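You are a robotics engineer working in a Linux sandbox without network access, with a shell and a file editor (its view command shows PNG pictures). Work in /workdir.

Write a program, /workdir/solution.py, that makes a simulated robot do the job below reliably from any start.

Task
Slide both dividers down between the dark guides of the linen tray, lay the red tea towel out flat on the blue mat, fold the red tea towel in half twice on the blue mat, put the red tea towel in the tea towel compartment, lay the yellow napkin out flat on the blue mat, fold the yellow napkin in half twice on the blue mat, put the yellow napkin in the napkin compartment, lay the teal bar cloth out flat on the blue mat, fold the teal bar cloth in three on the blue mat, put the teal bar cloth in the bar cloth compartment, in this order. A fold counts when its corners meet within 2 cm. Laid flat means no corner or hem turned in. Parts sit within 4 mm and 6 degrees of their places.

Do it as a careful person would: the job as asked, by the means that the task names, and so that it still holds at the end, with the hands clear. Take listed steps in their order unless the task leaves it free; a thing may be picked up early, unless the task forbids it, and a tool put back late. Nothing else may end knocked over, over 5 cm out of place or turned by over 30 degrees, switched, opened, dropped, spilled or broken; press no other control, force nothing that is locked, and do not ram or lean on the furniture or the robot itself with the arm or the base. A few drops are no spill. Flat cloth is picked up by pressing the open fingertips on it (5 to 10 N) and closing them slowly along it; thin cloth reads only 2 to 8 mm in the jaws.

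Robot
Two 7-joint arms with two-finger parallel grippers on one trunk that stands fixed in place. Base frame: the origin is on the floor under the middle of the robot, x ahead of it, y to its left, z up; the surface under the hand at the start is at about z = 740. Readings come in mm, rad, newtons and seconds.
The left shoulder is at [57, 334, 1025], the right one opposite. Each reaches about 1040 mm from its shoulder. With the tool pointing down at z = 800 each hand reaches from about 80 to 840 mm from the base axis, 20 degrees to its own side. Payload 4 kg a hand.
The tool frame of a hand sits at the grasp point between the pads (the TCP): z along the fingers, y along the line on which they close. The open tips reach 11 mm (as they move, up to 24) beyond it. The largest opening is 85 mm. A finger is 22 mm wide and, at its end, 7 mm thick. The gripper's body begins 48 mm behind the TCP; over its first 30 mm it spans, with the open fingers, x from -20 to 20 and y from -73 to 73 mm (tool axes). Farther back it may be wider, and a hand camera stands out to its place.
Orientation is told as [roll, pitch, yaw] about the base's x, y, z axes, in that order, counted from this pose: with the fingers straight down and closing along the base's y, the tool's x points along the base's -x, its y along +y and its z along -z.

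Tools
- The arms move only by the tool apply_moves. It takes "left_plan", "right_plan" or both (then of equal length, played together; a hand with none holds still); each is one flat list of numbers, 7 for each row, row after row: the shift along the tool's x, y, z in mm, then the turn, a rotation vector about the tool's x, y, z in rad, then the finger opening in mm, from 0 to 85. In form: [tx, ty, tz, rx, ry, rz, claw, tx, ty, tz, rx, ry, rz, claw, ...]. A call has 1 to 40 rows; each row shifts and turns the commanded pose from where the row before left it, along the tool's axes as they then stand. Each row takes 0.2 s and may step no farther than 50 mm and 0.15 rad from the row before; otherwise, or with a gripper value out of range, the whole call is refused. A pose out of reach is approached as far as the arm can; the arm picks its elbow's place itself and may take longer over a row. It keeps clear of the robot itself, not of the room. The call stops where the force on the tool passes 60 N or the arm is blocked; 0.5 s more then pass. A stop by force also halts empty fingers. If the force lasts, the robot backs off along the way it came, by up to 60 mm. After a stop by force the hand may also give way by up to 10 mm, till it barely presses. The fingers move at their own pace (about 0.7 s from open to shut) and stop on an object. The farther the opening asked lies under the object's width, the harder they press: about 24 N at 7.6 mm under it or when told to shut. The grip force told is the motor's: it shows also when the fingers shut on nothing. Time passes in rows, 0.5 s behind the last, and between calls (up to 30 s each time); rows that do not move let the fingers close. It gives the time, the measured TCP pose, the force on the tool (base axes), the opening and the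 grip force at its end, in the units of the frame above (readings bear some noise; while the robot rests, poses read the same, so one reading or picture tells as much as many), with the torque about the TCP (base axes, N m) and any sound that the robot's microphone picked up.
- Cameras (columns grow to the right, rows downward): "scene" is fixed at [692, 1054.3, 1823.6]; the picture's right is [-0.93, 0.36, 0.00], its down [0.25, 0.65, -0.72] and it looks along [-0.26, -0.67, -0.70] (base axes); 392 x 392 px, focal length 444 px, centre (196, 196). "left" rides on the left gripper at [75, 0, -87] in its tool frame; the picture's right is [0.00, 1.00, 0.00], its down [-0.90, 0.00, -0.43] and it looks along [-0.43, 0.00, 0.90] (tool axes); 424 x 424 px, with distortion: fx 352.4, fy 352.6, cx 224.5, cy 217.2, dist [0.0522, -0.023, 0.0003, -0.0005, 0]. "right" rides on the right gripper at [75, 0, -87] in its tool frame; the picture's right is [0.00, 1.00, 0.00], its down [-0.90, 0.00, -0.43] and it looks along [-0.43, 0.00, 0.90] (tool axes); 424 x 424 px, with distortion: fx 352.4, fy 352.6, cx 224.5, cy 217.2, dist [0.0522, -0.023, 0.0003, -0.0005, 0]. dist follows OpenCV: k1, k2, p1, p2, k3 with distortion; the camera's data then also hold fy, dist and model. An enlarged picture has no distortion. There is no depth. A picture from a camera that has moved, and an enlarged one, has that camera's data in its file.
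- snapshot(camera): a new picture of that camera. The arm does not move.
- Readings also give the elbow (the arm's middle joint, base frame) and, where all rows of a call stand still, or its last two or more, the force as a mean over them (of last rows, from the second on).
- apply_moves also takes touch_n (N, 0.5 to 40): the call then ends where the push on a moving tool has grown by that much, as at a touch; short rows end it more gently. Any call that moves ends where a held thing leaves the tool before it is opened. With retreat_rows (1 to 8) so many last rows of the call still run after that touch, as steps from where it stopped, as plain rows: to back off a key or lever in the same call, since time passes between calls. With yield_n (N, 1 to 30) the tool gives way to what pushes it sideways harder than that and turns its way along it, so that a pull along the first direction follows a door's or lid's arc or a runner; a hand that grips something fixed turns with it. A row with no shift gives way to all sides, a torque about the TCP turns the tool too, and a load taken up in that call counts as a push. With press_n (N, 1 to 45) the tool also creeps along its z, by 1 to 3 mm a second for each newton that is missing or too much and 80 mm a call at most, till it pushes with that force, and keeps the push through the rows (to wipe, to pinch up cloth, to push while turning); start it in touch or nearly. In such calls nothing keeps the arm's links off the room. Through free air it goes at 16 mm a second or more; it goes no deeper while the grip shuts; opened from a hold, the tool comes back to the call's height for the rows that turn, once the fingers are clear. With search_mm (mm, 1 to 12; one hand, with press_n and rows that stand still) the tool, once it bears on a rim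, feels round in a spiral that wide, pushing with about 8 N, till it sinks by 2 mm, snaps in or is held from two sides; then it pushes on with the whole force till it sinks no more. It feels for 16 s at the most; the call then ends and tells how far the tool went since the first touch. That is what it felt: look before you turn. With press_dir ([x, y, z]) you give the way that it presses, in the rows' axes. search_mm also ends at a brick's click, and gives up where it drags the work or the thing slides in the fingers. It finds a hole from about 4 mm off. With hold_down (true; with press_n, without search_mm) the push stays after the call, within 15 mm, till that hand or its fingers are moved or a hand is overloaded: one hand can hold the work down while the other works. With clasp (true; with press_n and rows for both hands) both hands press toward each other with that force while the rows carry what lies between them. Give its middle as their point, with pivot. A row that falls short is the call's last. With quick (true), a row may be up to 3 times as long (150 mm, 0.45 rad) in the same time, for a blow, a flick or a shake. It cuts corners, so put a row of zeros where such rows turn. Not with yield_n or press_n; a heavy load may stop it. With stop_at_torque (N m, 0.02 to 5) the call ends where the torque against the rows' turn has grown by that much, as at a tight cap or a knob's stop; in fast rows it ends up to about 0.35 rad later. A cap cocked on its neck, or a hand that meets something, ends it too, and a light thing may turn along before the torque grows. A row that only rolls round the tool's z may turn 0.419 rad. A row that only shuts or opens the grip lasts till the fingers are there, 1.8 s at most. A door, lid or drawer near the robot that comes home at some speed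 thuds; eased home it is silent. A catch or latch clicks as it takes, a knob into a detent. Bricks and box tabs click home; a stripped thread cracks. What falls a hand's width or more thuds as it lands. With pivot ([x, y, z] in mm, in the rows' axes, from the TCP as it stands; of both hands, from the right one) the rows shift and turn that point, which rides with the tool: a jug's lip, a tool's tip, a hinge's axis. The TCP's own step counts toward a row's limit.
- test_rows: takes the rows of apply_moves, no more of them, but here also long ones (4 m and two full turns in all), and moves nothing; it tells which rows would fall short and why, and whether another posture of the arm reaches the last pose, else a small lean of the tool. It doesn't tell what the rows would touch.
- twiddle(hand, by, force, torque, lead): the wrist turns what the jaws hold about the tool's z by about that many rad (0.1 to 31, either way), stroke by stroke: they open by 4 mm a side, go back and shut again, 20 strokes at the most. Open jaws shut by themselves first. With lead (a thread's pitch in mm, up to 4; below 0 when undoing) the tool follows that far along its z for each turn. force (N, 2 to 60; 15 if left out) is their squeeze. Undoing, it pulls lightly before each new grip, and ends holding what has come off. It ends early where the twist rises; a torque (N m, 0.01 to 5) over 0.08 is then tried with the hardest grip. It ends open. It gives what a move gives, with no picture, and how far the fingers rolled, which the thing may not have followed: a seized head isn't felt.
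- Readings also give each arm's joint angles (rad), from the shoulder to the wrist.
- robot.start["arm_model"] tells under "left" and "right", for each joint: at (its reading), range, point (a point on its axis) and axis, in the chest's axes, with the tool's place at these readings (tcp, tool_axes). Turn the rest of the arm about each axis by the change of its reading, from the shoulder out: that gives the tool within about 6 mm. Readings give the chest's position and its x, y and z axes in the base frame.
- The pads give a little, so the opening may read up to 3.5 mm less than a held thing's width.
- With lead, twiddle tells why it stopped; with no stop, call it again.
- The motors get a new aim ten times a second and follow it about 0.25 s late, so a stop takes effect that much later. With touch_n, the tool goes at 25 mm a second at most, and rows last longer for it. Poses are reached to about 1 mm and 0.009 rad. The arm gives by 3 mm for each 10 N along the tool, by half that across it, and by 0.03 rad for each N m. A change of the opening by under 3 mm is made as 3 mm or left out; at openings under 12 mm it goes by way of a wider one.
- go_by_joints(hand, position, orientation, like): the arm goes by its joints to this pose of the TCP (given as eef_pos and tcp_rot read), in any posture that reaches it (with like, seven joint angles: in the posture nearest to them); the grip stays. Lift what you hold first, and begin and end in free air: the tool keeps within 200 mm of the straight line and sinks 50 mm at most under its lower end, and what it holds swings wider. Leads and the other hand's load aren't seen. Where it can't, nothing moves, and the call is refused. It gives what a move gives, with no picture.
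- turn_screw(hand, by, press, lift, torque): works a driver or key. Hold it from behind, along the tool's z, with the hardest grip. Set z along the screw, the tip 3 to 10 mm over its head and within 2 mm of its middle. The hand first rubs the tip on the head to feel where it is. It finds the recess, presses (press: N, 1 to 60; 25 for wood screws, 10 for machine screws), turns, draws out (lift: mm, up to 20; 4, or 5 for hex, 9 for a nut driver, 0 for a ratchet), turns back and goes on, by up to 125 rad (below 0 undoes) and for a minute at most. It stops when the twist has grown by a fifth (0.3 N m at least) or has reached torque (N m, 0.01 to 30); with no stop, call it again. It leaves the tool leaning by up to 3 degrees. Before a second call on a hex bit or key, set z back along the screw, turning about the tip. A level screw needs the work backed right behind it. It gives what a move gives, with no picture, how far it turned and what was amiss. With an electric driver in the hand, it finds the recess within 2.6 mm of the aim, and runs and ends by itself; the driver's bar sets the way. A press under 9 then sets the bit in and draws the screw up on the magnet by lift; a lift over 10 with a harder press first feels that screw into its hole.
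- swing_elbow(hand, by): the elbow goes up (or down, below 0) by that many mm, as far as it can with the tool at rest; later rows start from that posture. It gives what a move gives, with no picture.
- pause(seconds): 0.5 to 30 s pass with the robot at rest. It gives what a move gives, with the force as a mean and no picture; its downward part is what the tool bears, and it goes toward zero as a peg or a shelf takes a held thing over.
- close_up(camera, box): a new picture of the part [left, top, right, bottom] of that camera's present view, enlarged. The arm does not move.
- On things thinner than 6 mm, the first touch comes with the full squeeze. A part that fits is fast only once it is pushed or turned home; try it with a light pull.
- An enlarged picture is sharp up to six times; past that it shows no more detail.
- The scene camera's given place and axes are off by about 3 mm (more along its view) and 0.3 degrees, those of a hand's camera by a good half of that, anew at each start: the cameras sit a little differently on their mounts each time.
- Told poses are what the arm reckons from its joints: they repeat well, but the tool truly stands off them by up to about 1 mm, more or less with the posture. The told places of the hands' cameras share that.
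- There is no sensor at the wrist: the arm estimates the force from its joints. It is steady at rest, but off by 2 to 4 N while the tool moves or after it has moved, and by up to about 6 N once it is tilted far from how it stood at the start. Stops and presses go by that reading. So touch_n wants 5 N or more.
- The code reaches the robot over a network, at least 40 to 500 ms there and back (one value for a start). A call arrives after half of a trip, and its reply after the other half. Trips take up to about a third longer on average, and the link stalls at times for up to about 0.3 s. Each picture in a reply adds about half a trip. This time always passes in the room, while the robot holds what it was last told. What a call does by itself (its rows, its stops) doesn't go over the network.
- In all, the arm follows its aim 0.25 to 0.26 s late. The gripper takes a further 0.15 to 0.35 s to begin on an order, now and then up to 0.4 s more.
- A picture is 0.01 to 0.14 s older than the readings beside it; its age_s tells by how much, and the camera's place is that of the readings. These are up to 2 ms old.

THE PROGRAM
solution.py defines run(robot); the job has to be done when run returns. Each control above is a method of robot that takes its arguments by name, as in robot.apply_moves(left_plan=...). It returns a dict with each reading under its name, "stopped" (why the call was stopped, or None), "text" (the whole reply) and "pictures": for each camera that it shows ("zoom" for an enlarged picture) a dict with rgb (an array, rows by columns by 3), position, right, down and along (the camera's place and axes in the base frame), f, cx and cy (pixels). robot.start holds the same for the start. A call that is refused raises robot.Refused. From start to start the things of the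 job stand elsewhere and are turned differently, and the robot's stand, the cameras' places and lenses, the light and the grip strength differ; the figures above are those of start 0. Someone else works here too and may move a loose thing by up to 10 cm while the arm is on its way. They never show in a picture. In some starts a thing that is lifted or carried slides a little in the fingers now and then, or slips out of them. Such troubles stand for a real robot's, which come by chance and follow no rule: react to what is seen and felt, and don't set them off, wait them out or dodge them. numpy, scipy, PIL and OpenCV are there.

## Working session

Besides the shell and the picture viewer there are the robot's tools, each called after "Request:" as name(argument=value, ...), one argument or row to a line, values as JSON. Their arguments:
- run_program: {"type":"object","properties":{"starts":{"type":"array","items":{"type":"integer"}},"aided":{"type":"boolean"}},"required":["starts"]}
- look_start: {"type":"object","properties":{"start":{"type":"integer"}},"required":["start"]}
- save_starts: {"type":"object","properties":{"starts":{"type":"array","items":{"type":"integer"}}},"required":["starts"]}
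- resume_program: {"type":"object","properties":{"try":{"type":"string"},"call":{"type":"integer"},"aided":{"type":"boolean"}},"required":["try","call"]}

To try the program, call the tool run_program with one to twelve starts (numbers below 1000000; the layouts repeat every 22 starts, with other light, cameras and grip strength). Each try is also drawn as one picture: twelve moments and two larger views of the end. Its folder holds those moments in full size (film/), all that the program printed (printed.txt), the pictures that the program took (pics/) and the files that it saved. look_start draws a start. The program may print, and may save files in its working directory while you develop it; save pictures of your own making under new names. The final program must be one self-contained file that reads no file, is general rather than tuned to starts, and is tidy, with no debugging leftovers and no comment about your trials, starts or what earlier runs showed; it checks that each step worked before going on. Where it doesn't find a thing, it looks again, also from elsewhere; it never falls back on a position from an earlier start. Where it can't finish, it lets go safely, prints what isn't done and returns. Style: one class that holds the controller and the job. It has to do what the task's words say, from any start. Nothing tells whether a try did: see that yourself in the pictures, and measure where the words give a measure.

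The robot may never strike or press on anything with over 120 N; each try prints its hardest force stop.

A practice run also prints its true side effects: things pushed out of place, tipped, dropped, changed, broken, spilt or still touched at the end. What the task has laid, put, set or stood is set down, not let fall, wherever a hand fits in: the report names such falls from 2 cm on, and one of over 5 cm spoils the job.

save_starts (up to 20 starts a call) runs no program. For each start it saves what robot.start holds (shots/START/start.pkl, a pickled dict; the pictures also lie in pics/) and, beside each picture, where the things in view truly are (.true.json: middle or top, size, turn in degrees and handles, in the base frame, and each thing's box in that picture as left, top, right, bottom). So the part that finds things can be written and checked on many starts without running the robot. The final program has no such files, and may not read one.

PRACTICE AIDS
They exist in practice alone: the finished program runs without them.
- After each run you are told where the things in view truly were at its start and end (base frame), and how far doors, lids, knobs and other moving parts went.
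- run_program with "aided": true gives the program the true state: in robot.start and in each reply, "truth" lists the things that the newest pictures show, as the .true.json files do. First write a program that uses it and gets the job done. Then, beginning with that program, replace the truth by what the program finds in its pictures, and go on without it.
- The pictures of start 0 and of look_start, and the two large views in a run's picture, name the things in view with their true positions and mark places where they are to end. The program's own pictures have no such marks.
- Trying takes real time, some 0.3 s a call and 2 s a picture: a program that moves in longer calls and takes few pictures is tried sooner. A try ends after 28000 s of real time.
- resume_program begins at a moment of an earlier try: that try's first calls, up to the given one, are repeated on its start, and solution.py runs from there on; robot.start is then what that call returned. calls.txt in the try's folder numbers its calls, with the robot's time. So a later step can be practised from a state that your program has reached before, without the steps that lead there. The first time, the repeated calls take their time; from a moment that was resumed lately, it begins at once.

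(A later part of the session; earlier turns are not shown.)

View /workdir/dev/v.png

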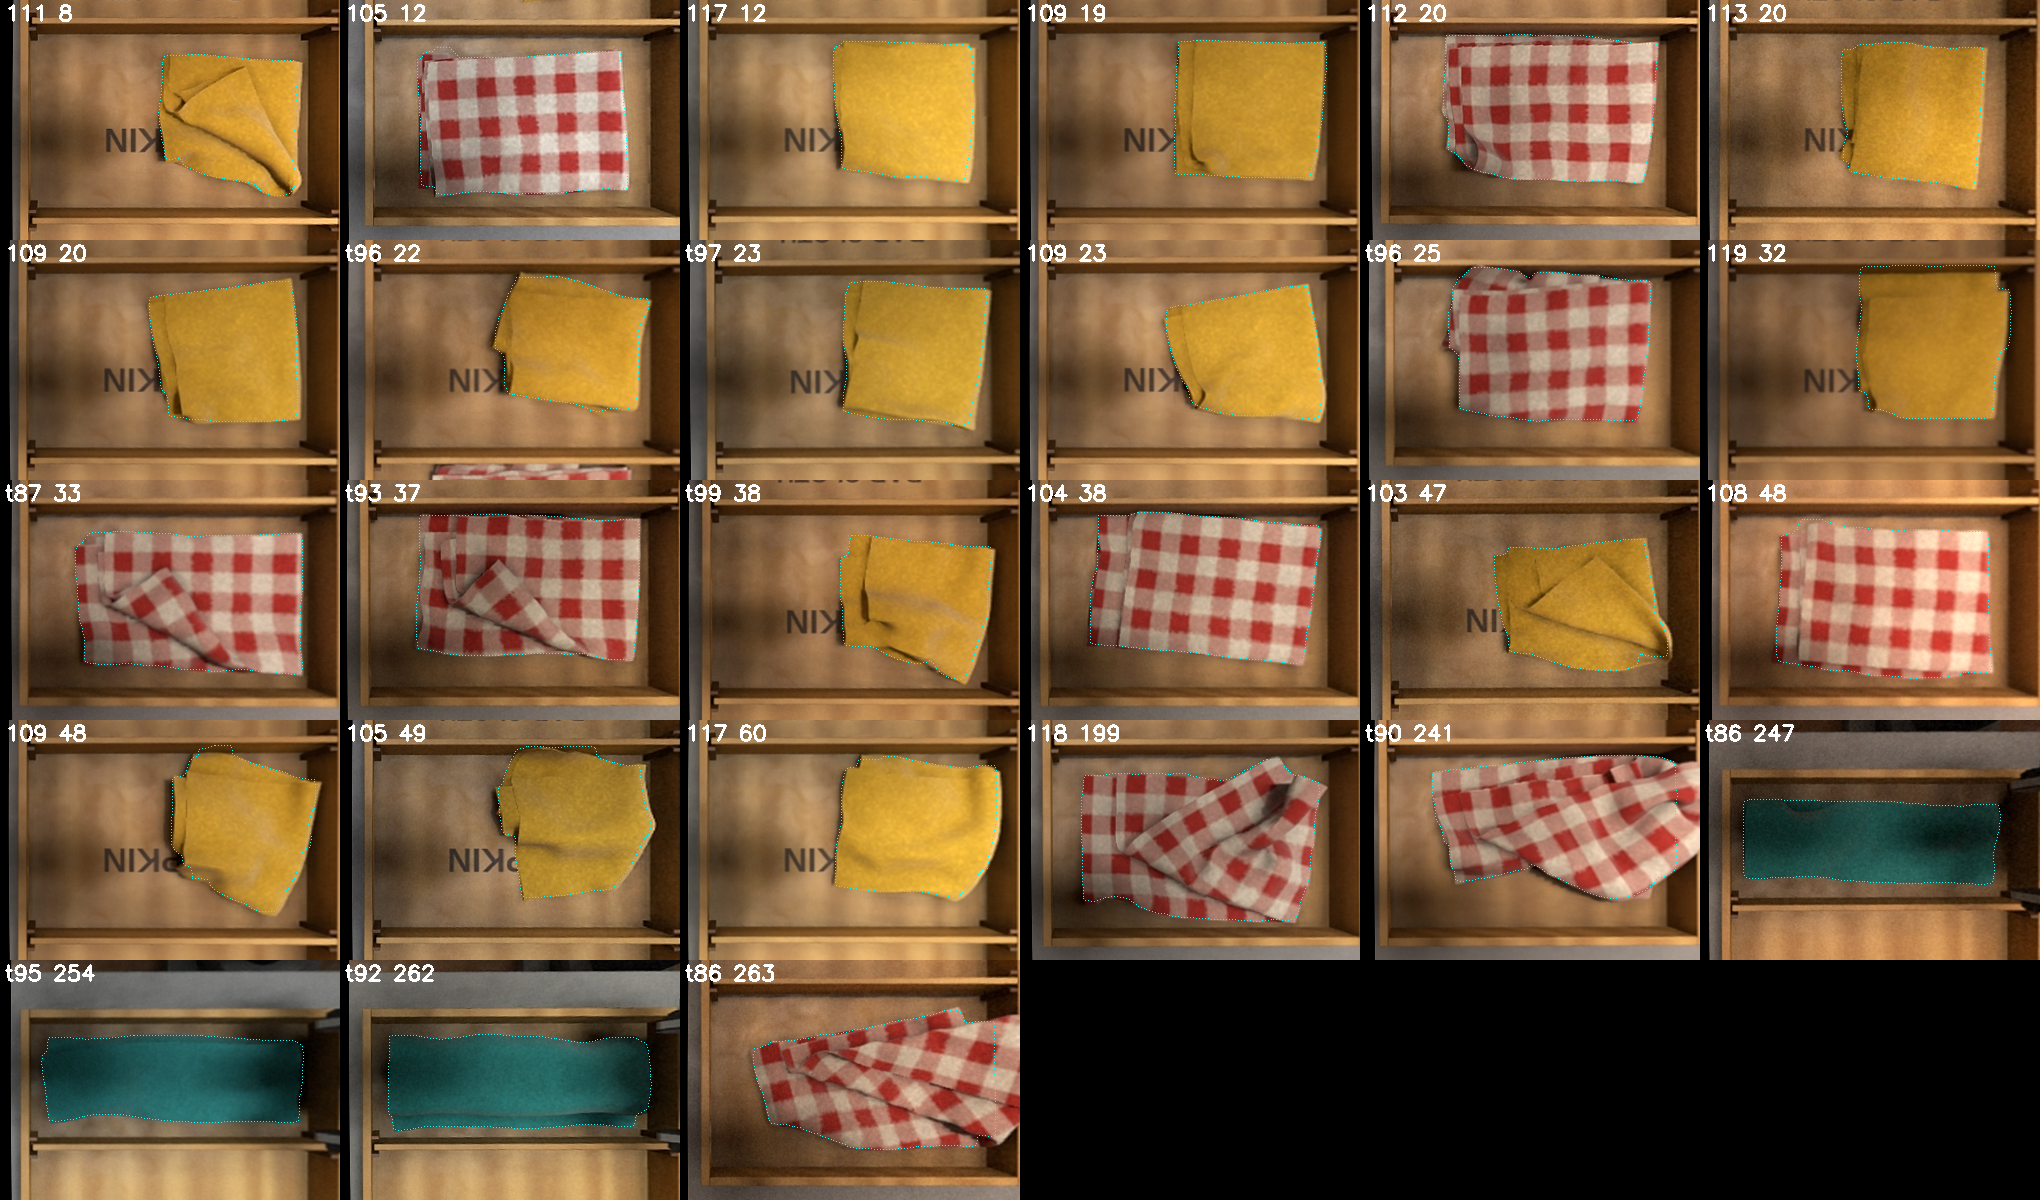

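```bash
cd /workdir/dev; cat build.sh; wc -l p*.py; cat p6_flow.py
```

```text
#!/bin/bash
cd /workdir/dev && cat p[0-9]_*.py > job.py && python3 -c "import job"
  392 p1_head.py
  299 p2_core.py
  294 p3_tray.py
  415 p4_cloth.py
  184 p5_fold.py
  104 p6_flow.py
   13 peeks.py
   22 puts.py
   26 puts2.py
 1749 total
    # ------------------------------------------------------------------ the job

    def flat_quad(self, shape, size, leeway):
        """The corners of a cloth that lies flat on the mat, else None."""
        quad, misfit = quad_of(shape["outline"])
        sides = np.sort(np.linalg.norm(quad - np.roll(quad, 1, 0), axis=1))
        blunt = max(np.linalg.norm(shape["outline"] - corner, axis=1).min() for corner in quad)
        flaws = [abs(1 - shape["area"] / size.prod()) / 0.055, misfit / 15, blunt / 11, np.abs(np.repeat(np.sort(size), 2) - sides).max() / 24]
        return quad if max(flaws) < 1 + leeway and self.on_mat(quad, 6 + 200 * leeway).all() else None

    def folded_quad(self, shape, size, leeway):
        """The corners of a folded cloth whose leaves lie square on each other, else None."""
        quad, misfit = quad_of(shape["outline"])
        excess = np.sort(cv2.minAreaRect(shape["outline"].astype(np.float32))[1]) - np.sort(size)
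        flaws = [abs(1 - shape["area"] / size.prod()) / 0.25, misfit / 30, np.abs(excess).max() / 32]
        return quad if max(flaws) < 1 + leeway else None

    def is_put_away(self, colour, size):
        """Whether the folded cloth lies squarely on the floor of its compartment."""
        middle = self.compartment(colour)
        self.travel(self.view_poses(["right"], middle, 50, 260), 85)
        places = grid(middle, 220)
        tint, seen = sample(self.picture("right"), places, self.level + 14)
        patch = distance_to(distance_to(ndimage.binary_opening(colour_masks(tint, colour)[1] & seen, iterations=2)) > 20) > 20
        if not patch.any():
            return False
        points = places[main_part(patch, patch)]
        inside = (points - self.tray[:2]) @ box_axes(self.tray)[:2, :2]
        low, high = CLOTHS[colour]["compartment"]
        beyond = max(low - inside[:, 0].min(), inside[:, 0].max() - high, np.abs(inside[:, 1]).max() - INSIDE[1] / 2)
        excess = np.sort(cv2.minAreaRect(points.astype(np.float32))[1]) - np.sort(size)
        self.hook("put", beyond, excess, len(points) / size.prod())
        return beyond < 12 and np.abs(excess).max() < 50

    def put_away(self, colour, quad, size):
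        """Take the folded cloth a step toward its compartment.  True once it lies there."""
        if self.tray_has_moved():
            self.find_tray()
        if CLOTHS[colour]["leaves"] == 3:
            return self.carry_strip(colour, quad) and self.is_put_away(colour, size)
        room = self.facing(quad, -LEFTWARD)[:2, 1].mean() - footprint(self.tray, TRAY)[:, 1].max()
        if room < 160:
            self.slide(quad, (178 - room) * LEFTWARD)
            return False
        return self.carry(colour, quad, AHEAD) and self.is_put_away(colour, size)

    def do_cloth(self, colour):
        """Spread a cloth, fold it and put it away.

        After each step, its outline on the mat tells whether the step is done, or can be tried again.
        If it shows neither, the work on this cloth begins anew."""
        whole = np.array(CLOTHS[colour]["size"])
        if CLOTHS[colour]["leaves"] == 3:
            steps = [(whole, lambda quad: self.fold_in_three(quad, AHEAD))]
            folded = whole / [1, 3]
        else:
            steps = [(whole, lambda quad: self.lift_in_half(quad, AHEAD)), (whole / [1, 2], lambda quad: self.fold_end_over(colour, quad, AHEAD))]
            folded = whole / 2
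        steps.append((folded, lambda quad: self.put_away(colour, quad, folded)))
        shape = None
        for attempt in range(12):
            if not self.open_in_air(shape or self.find_cloth(colour), colour):
                self.give_up_hold()
            stages = [0]
            for _ in range(9):
                shape = self.look_at_mat(colour)
                matches = [(stage, (self.folded_quad if stage else self.flat_quad)(shape, steps[stage][0], 0.05 * attempt))
                           for stage in stages if shape and shape["whole"]]
                stage, quad = next((match for match in matches if match[1] is not None), (0, None))
                self.hook("stage", stage, quad)
                if quad is None:
                    break
                if steps[stage][1](quad):
                    return
                stages, shape = range(stage, min(stage + 2, len(steps))), None
            for hand in HANDS:
                self.travel({hand: self.rest_pose(hand)}, 85)
                self.take_posture(hand)
        raise Stuck(f"the {CLOTHS[colour]['name']} does not come out neat")

    def set_up(self):
        for hand in HANDS:
            self.take_posture(hand)
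        self.find_mat()
        self.find_tray()

    def run(self):
        steps = [("finding the mat and the tray", self.set_up, ())]
        steps += [(f"fitting divider {number}", self.fit_divider, (slot,)) for number, slot in enumerate(SLOTS, 1)]
        steps += [(f"folding and putting away the {cloth['name']}", self.do_cloth, (colour,)) for colour, cloth in CLOTHS.items()]
        try:
            while steps:
                steps[0][1](*steps[0][2])
                steps.pop(0)
        except (Stuck, self.robot.Refused) as trouble:
            print(f"Stopped: {trouble}.  Not done: {'; '.join(name for name, _, _ in steps)}.")
            self.give_up_hold()
        else:
            self.travel({hand: self.rest_pose(hand) for hand in HANDS}, 85)
            print("The dividers are in, and the three cloths lie folded in their compartments.")


def run(robot):
    LinenJob(robot).run()
```

```bash
cd /workdir/dev; cat p5_fold.py
```

```text
    # ------------------------------------------------------------------ folding

    @staticmethod
    def facing(quad, way):
        """A figure's corners, beginning with the two of the side that lies farthest along a way."""
        return np.roll(quad, -np.argmax((quad + np.roll(quad, -1, 0)) @ way), 0)

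    def lift_in_half(self, quad, trail):
        """Lift a cloth by its middle line and trail it down doubled, with the fold toward `trail`."""
        quad = self.facing(quad, trail)
        middles = (quad[[0, 1]] + quad[[3, 2]]) / 2
        along, width = unit(middles[1] - middles[0]), np.linalg.norm(middles[1] - middles[0])
        depth = np.linalg.norm(quad[0] + quad[1] - quad[2] - quad[3]) / 4
        opening = 42
        hang = depth - opening / 2
        middle = np.array([max(self.mat[0] - 110, 385) + depth / 2, self.mat[1] + min(MAT_SIZE[1] / 2 - width / 2 - 10, 50)])
        way, _ = self.plan_lay([(spot, normal(along)) for spot in middles + [13 * along, -13 * along]], -trail, width - 27,
                               [(trail, middle + (depth / 2 - 22) * trail, 0)],
                               [(hang + 85, hang + 30, 0), (hang + 60, hang - 10, 0.1), (hang, hang - 16, 0.2), (hang / 2, hang / 2 - 5, 0.3), (0, 10, 0.4)])
        if way and self.pinch(way[0], opening) and self.move(*way[2:6]) and self.hook("hung", "left") and self.move(*way[5:], step=25):
            self.hook("laid", "left")
            self.let_go(HANDS, 24)
        else:
            self.give_up_hold(HANDS)

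    def ends_of(self, quad, out, spine):
        """A strip's corners: the end toward `out`, then the other, each with its corner at the spine first."""
        quad = self.facing(quad, out)
        return quad[[0, 1, 3, 2]] if (quad[0] - quad[1]) @ spine > 0 else quad[[1, 0, 2, 3]]

    def scoop(self, hand, ends, inset, least, opening, bite, rock):
        """Take a strip's end flat between the pads, `inset` from its open side.  True if they stay `least` apart.

        The other hand lifts the strip by its spine, so that the lower finger can slide under every layer."""
        def under(aside, reach, height=1.5, width=opening):
            spot = ends[1] + aside * across - reach * out
            pose = pose_at(spot, self.level + height + 6, yaws_across(hand, spot, out)[0], 1.03 * out)
            return shifted(pose, width / 2 * np.r_[-np.cos(1.03) * out, np.sin(1.03)] + tip_rise(width) * axes_of(pose)[:, 2])

        helper, breadth, depth, back, lift = OTHER[hand], np.linalg.norm(ends[0] - ends[1]), 28, 68, 42
        out, across = unit(ends[0] + ends[1] - ends[2] - ends[3]), unit(ends[0] - ends[1])
        spot = ends[0] + back * unit(ends[2] - ends[0]) - (bite / 2 - 7) * across
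        yaw = max(yaws_across(helper, spot, normal(out)), key=lambda yaw: heading(yaw) @ out)
        hold = eased({helper: pose_at(spot, self.level + 20, yaw, -0.15 * out + rock * across)}, 20)[0][helper]
        if not self.travel({hand: under(breadth + 18, -70, 90), **eased({helper: at_height(hold, self.level + 70)})[0]}, opening):
            return False
        if not self.pinch({helper: hold}, bite, {helper: -across}, [*-10 * across, lift, 0, *-0.2 * out - rock * across]):
            self.let_go([helper])
            return False
        self.move({hand: under(breadth + 18, -10, 20)}, {hand: under(breadth + 18, depth)}, step=30)
        self.move({hand: under(breadth - max(bite, 52), depth)}, step=12)
        self.hook("lift")
        self.nudge([helper], [*10 * across, 5 - lift], step=14)
        self.set_fingers([helper], *[self.grip[helper]] * 4, press_n=5, hold_down=True)
        self.hook("pinned")
        self.move({hand: under(inset, depth)}, step=12)
        self.hook("in")
        self.play([{hand: under(inset, depth, 2.5, opening * share)} for share in (1, 1, 0.75, 0.5, 0.25, 0, 0, 0)], 0)
        self.nudge([helper], [0, 0, 8])
        self.set_fingers([helper], 32)
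        self.move(*[{helper: shifted(self.pose(helper), [*-away * out, up])} for away, up in ((20, 50), (120, 140))])
        self.hook("held", hand)
        if self.width(hand) >= least:
            return True
        self.play([{hand: under(inset, depth, 2.5, opening * share)} for share in (0, 0, 0.25, 0.5, 0.75, 1, 1)], opening)
        self.move({hand: under(inset, -30, 4)}, {hand: under(inset, -60, 80)}, step=20)
        return False

    def fold_end_over(self, colour, quad, spine):
        """Take a strip's left end over onto its right end."""
        ends = self.ends_of(quad, LEFTWARD, spine)
        if not self.scoop("left", ends, inset=36, least=1.0, opening=56, bite=42, rock=self.variant.get('rock2', 0.03)):
            return
        self.move(self.view_poses(["right"], ends[2:].mean(0), 30, 280), grip=85)
        shape = self.shape_in([self.picture("right")], colour, quad.mean(0))
        if shape is None:
            return self.give_up_hold(["left"])
        ends, start = self.ends_of(quad_of(shape["outline"])[0], LEFTWARD, spine), self.pose("left")
        back = unit(ends[1] - ends[3])
        held = 28
        end = start[:2] - ((start[:2] - ends[3]) @ back - held) * back
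        self.hook("ends", ends, held, end)
        self.move({"right": self.rest_pose("right")})
        half = np.linalg.norm(end - start[:2]) / 2
        keys = [(0.08, 0.3 * half + 10, 0.75), (0.3, 0.76 * half + 9, 0.3), (0.6, 0.76 * half + 9, 0), (0.85, 0.4 * half + 18, -0.3), (1, 18, -0.4)]
        way = [eased({"left": pose_at(start[:2] + share * (end - start[:2]), self.level + z, start[3], lean * back)})[0] for share, z, lean in keys]
        if self.move(*way, step=28):
            self.hook("end")
            return self.let_go(["left"], 50)
        self.give_up_hold(["left"])

    def fold_in_three(self, quad, forth):
        """Pinch a cloth a third of the way in and lay that line on the far hem, so that its three leaves zigzag."""
        quad = self.facing(quad, forth)
        far, near = quad[:2], quad[[3, 2]]
        along = unit(far[1] - far[0])
        forth, drafts = -normal(along), []
        keys = [(1 / 3, 0, 0, 20), (0.54, 48, 0, 4), (0.66, 58, 0.1, 2), (0.8, 46, 0.3, 2), (0.89, 20, 0.4, 4)]
        for hands in itertools.permutations(HANDS):
            for yaws in itertools.product(*[yaws_across(hand, spot, forth) for hand, spot in zip(hands, near)]):
                drafts.append(([({hand: pose_at(spot, self.level + z, yaw, lean * forth)
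                                  for hand, spot, yaw in zip(hands, near + share * (far - near) + [15 * along, -15 * along], yaws)}, rocking)
                                for share, z, lean, rocking in keys], 0))
        way, _ = best_way(drafts)
        if way and self.pinch(way[0], 56, dict.fromkeys(HANDS, forth), [*8 * forth, 25]) and self.move(*way[1:], step=20):
            self.hook("end")
            self.let_go(HANDS, 30)
        else:
            self.give_up_hold(HANDS)

    # ------------------------------------------------------------------ putting away

    def slide(self, quad, by):
        """Slide a folded cloth along the mat under the left hand's fingertips."""
        front = self.facing(quad, by)[:2]
        spot = front.mean(0) - 30 * unit(by)
        pose = pose_at(spot, self.level + 70, yaws_across("left", spot, front[1] - front[0])[0])
        self.travel({"left": pose}, 60)
        self.move({"left": at_height(pose, self.level + 30)})
        self.move({"left": at_height(pose, self.level + 3 - tip_rise(60))}, step=5, touch_n=8)
        self.set_fingers(["left"], *[60] * 6, press_n=7)
        self.nudge(["left"], by, step=12, press_n=7)
        self.nudge(["left"], [0, 0, 60], step=30)

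    def compartment(self, colour):
        return self.tray[:2] + np.mean(CLOTHS[colour]["compartment"]) * heading(self.tray[3])

    def carry(self, colour, quad, spine):
        """Take a folded cloth by its open end and trail it into its compartment.  True if it was set down there.

        The hand leans as it did in taking it: so the leaves land as they lay."""
        ends, inset = self.ends_of(quad, -LEFTWARD, spine), self.variant.get('inset', 38)
        if not self.scoop("right", ends, inset, least=2.6, opening=56, bite=self.variant.get('bite', 46), rock=self.variant.get('rock', 0.05)):
            return False
        self.move({"left": self.rest_pose("left")})
        edge, far = (ends[k + 1] + inset * unit(ends[k] - ends[k + 1]) for k in (0, 2))
        start, out, length = self.pose("right"), unit(edge - far), np.linalg.norm(edge - far)
        hang, floor, drafts = length - 24, self.level + 6, []
        last_lean = np.interp(270 - hang, [40, 60, 80, 100, 125, 150], [0, 0.3, 0.5, 0.63, 0.88, 1])
        for turn in (0, np.pi, -np.pi):
            trail = -normal(heading(wrapped(self.tray[3], np.pi) + turn))
            first = self.compartment(colour) + (edge - quad.mean(0) + 5 * spine) @ normal(out) * normal(trail) - 130 * trail
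            yaw = start[3] + turn + wrapped(bearing(trail) - bearing(out) - turn)
            stations = [pose_at(start[:2] - 0.2 * hang * out, self.level + 0.5 * hang, start[3], out),
                        pose_at(start[:2] - 0.6 * hang * out, floor + hang + 60, start[3], 0.7 * out)]
            stations += [pose_at(first + along * trail, floor + z, yaw, lean * trail) for along, z, lean in
                         ((25, hang + 60, 0.7), (32, hang + 10, 1.03), (hang / 2 + 20, hang / 2 + 15, 1.03),
                          (hang - 20, 50, min(last_lean + 0.3, 1.03)), (hang, 15, last_lean))]
            drafts.append(([({"right": pose}, 0.6) for pose in stations], 0.1 * abs(turn)))
        way, _ = best_way(drafts)
        if not (way and self.move(*way[:3], step=30) and self.move(*way[3:], step=25) and self.holds(["right"])):
            self.give_up_hold(["right"])
            return False
        self.hook("end", "right")
        self.let_go(["right"], 40)
        return True

    def carry_strip(self, colour, quad):
        """Squeeze a long, narrow pad across near both its ends, and set it down in its compartment.  True if it was set down there."""
        def holding(middle, along, z):
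            return {hand: pose_at(middle + SIDE[hand] * 66 * along, self.level + z, SIDE[hand] * OUTWARD + bearing(along) - np.pi / 2,
                                  SIDE[hand] * leans[hand] * along) for hand in HANDS}

        quad = self.facing(quad, LEFTWARD)
        start = quad.mean(0), unit(quad[:2].mean(0) - quad[2:].mean(0))
        goal = self.compartment(colour), normal(heading(wrapped(self.tray[3], np.pi)))
        leans = {"left": 0.05, "right": 0.05}
        while leans["left"] < 0.8 and max(faults(holding(*goal, z)).max() for z in (10, 110)) > 0:
            leans["left"] += 0.05
        if not self.pinch(holding(*start, 0), 85, pile=22):
            self.let_go(HANDS, 85)
            return False
        if not (self.move(*[eased(holding(*place, 110))[0] for place in (start, goal)], step=30)
                and self.move(holding(*goal, 22), step=15) and self.holds(HANDS)):
            self.give_up_hold()
            return False
        self.hook("end", "right")
        self.set_fingers(HANDS, 68)
        self.nudge(HANDS, [0, 0, 90], step=20)
        return True

    def hook(self, tag, *what):
        return True
```

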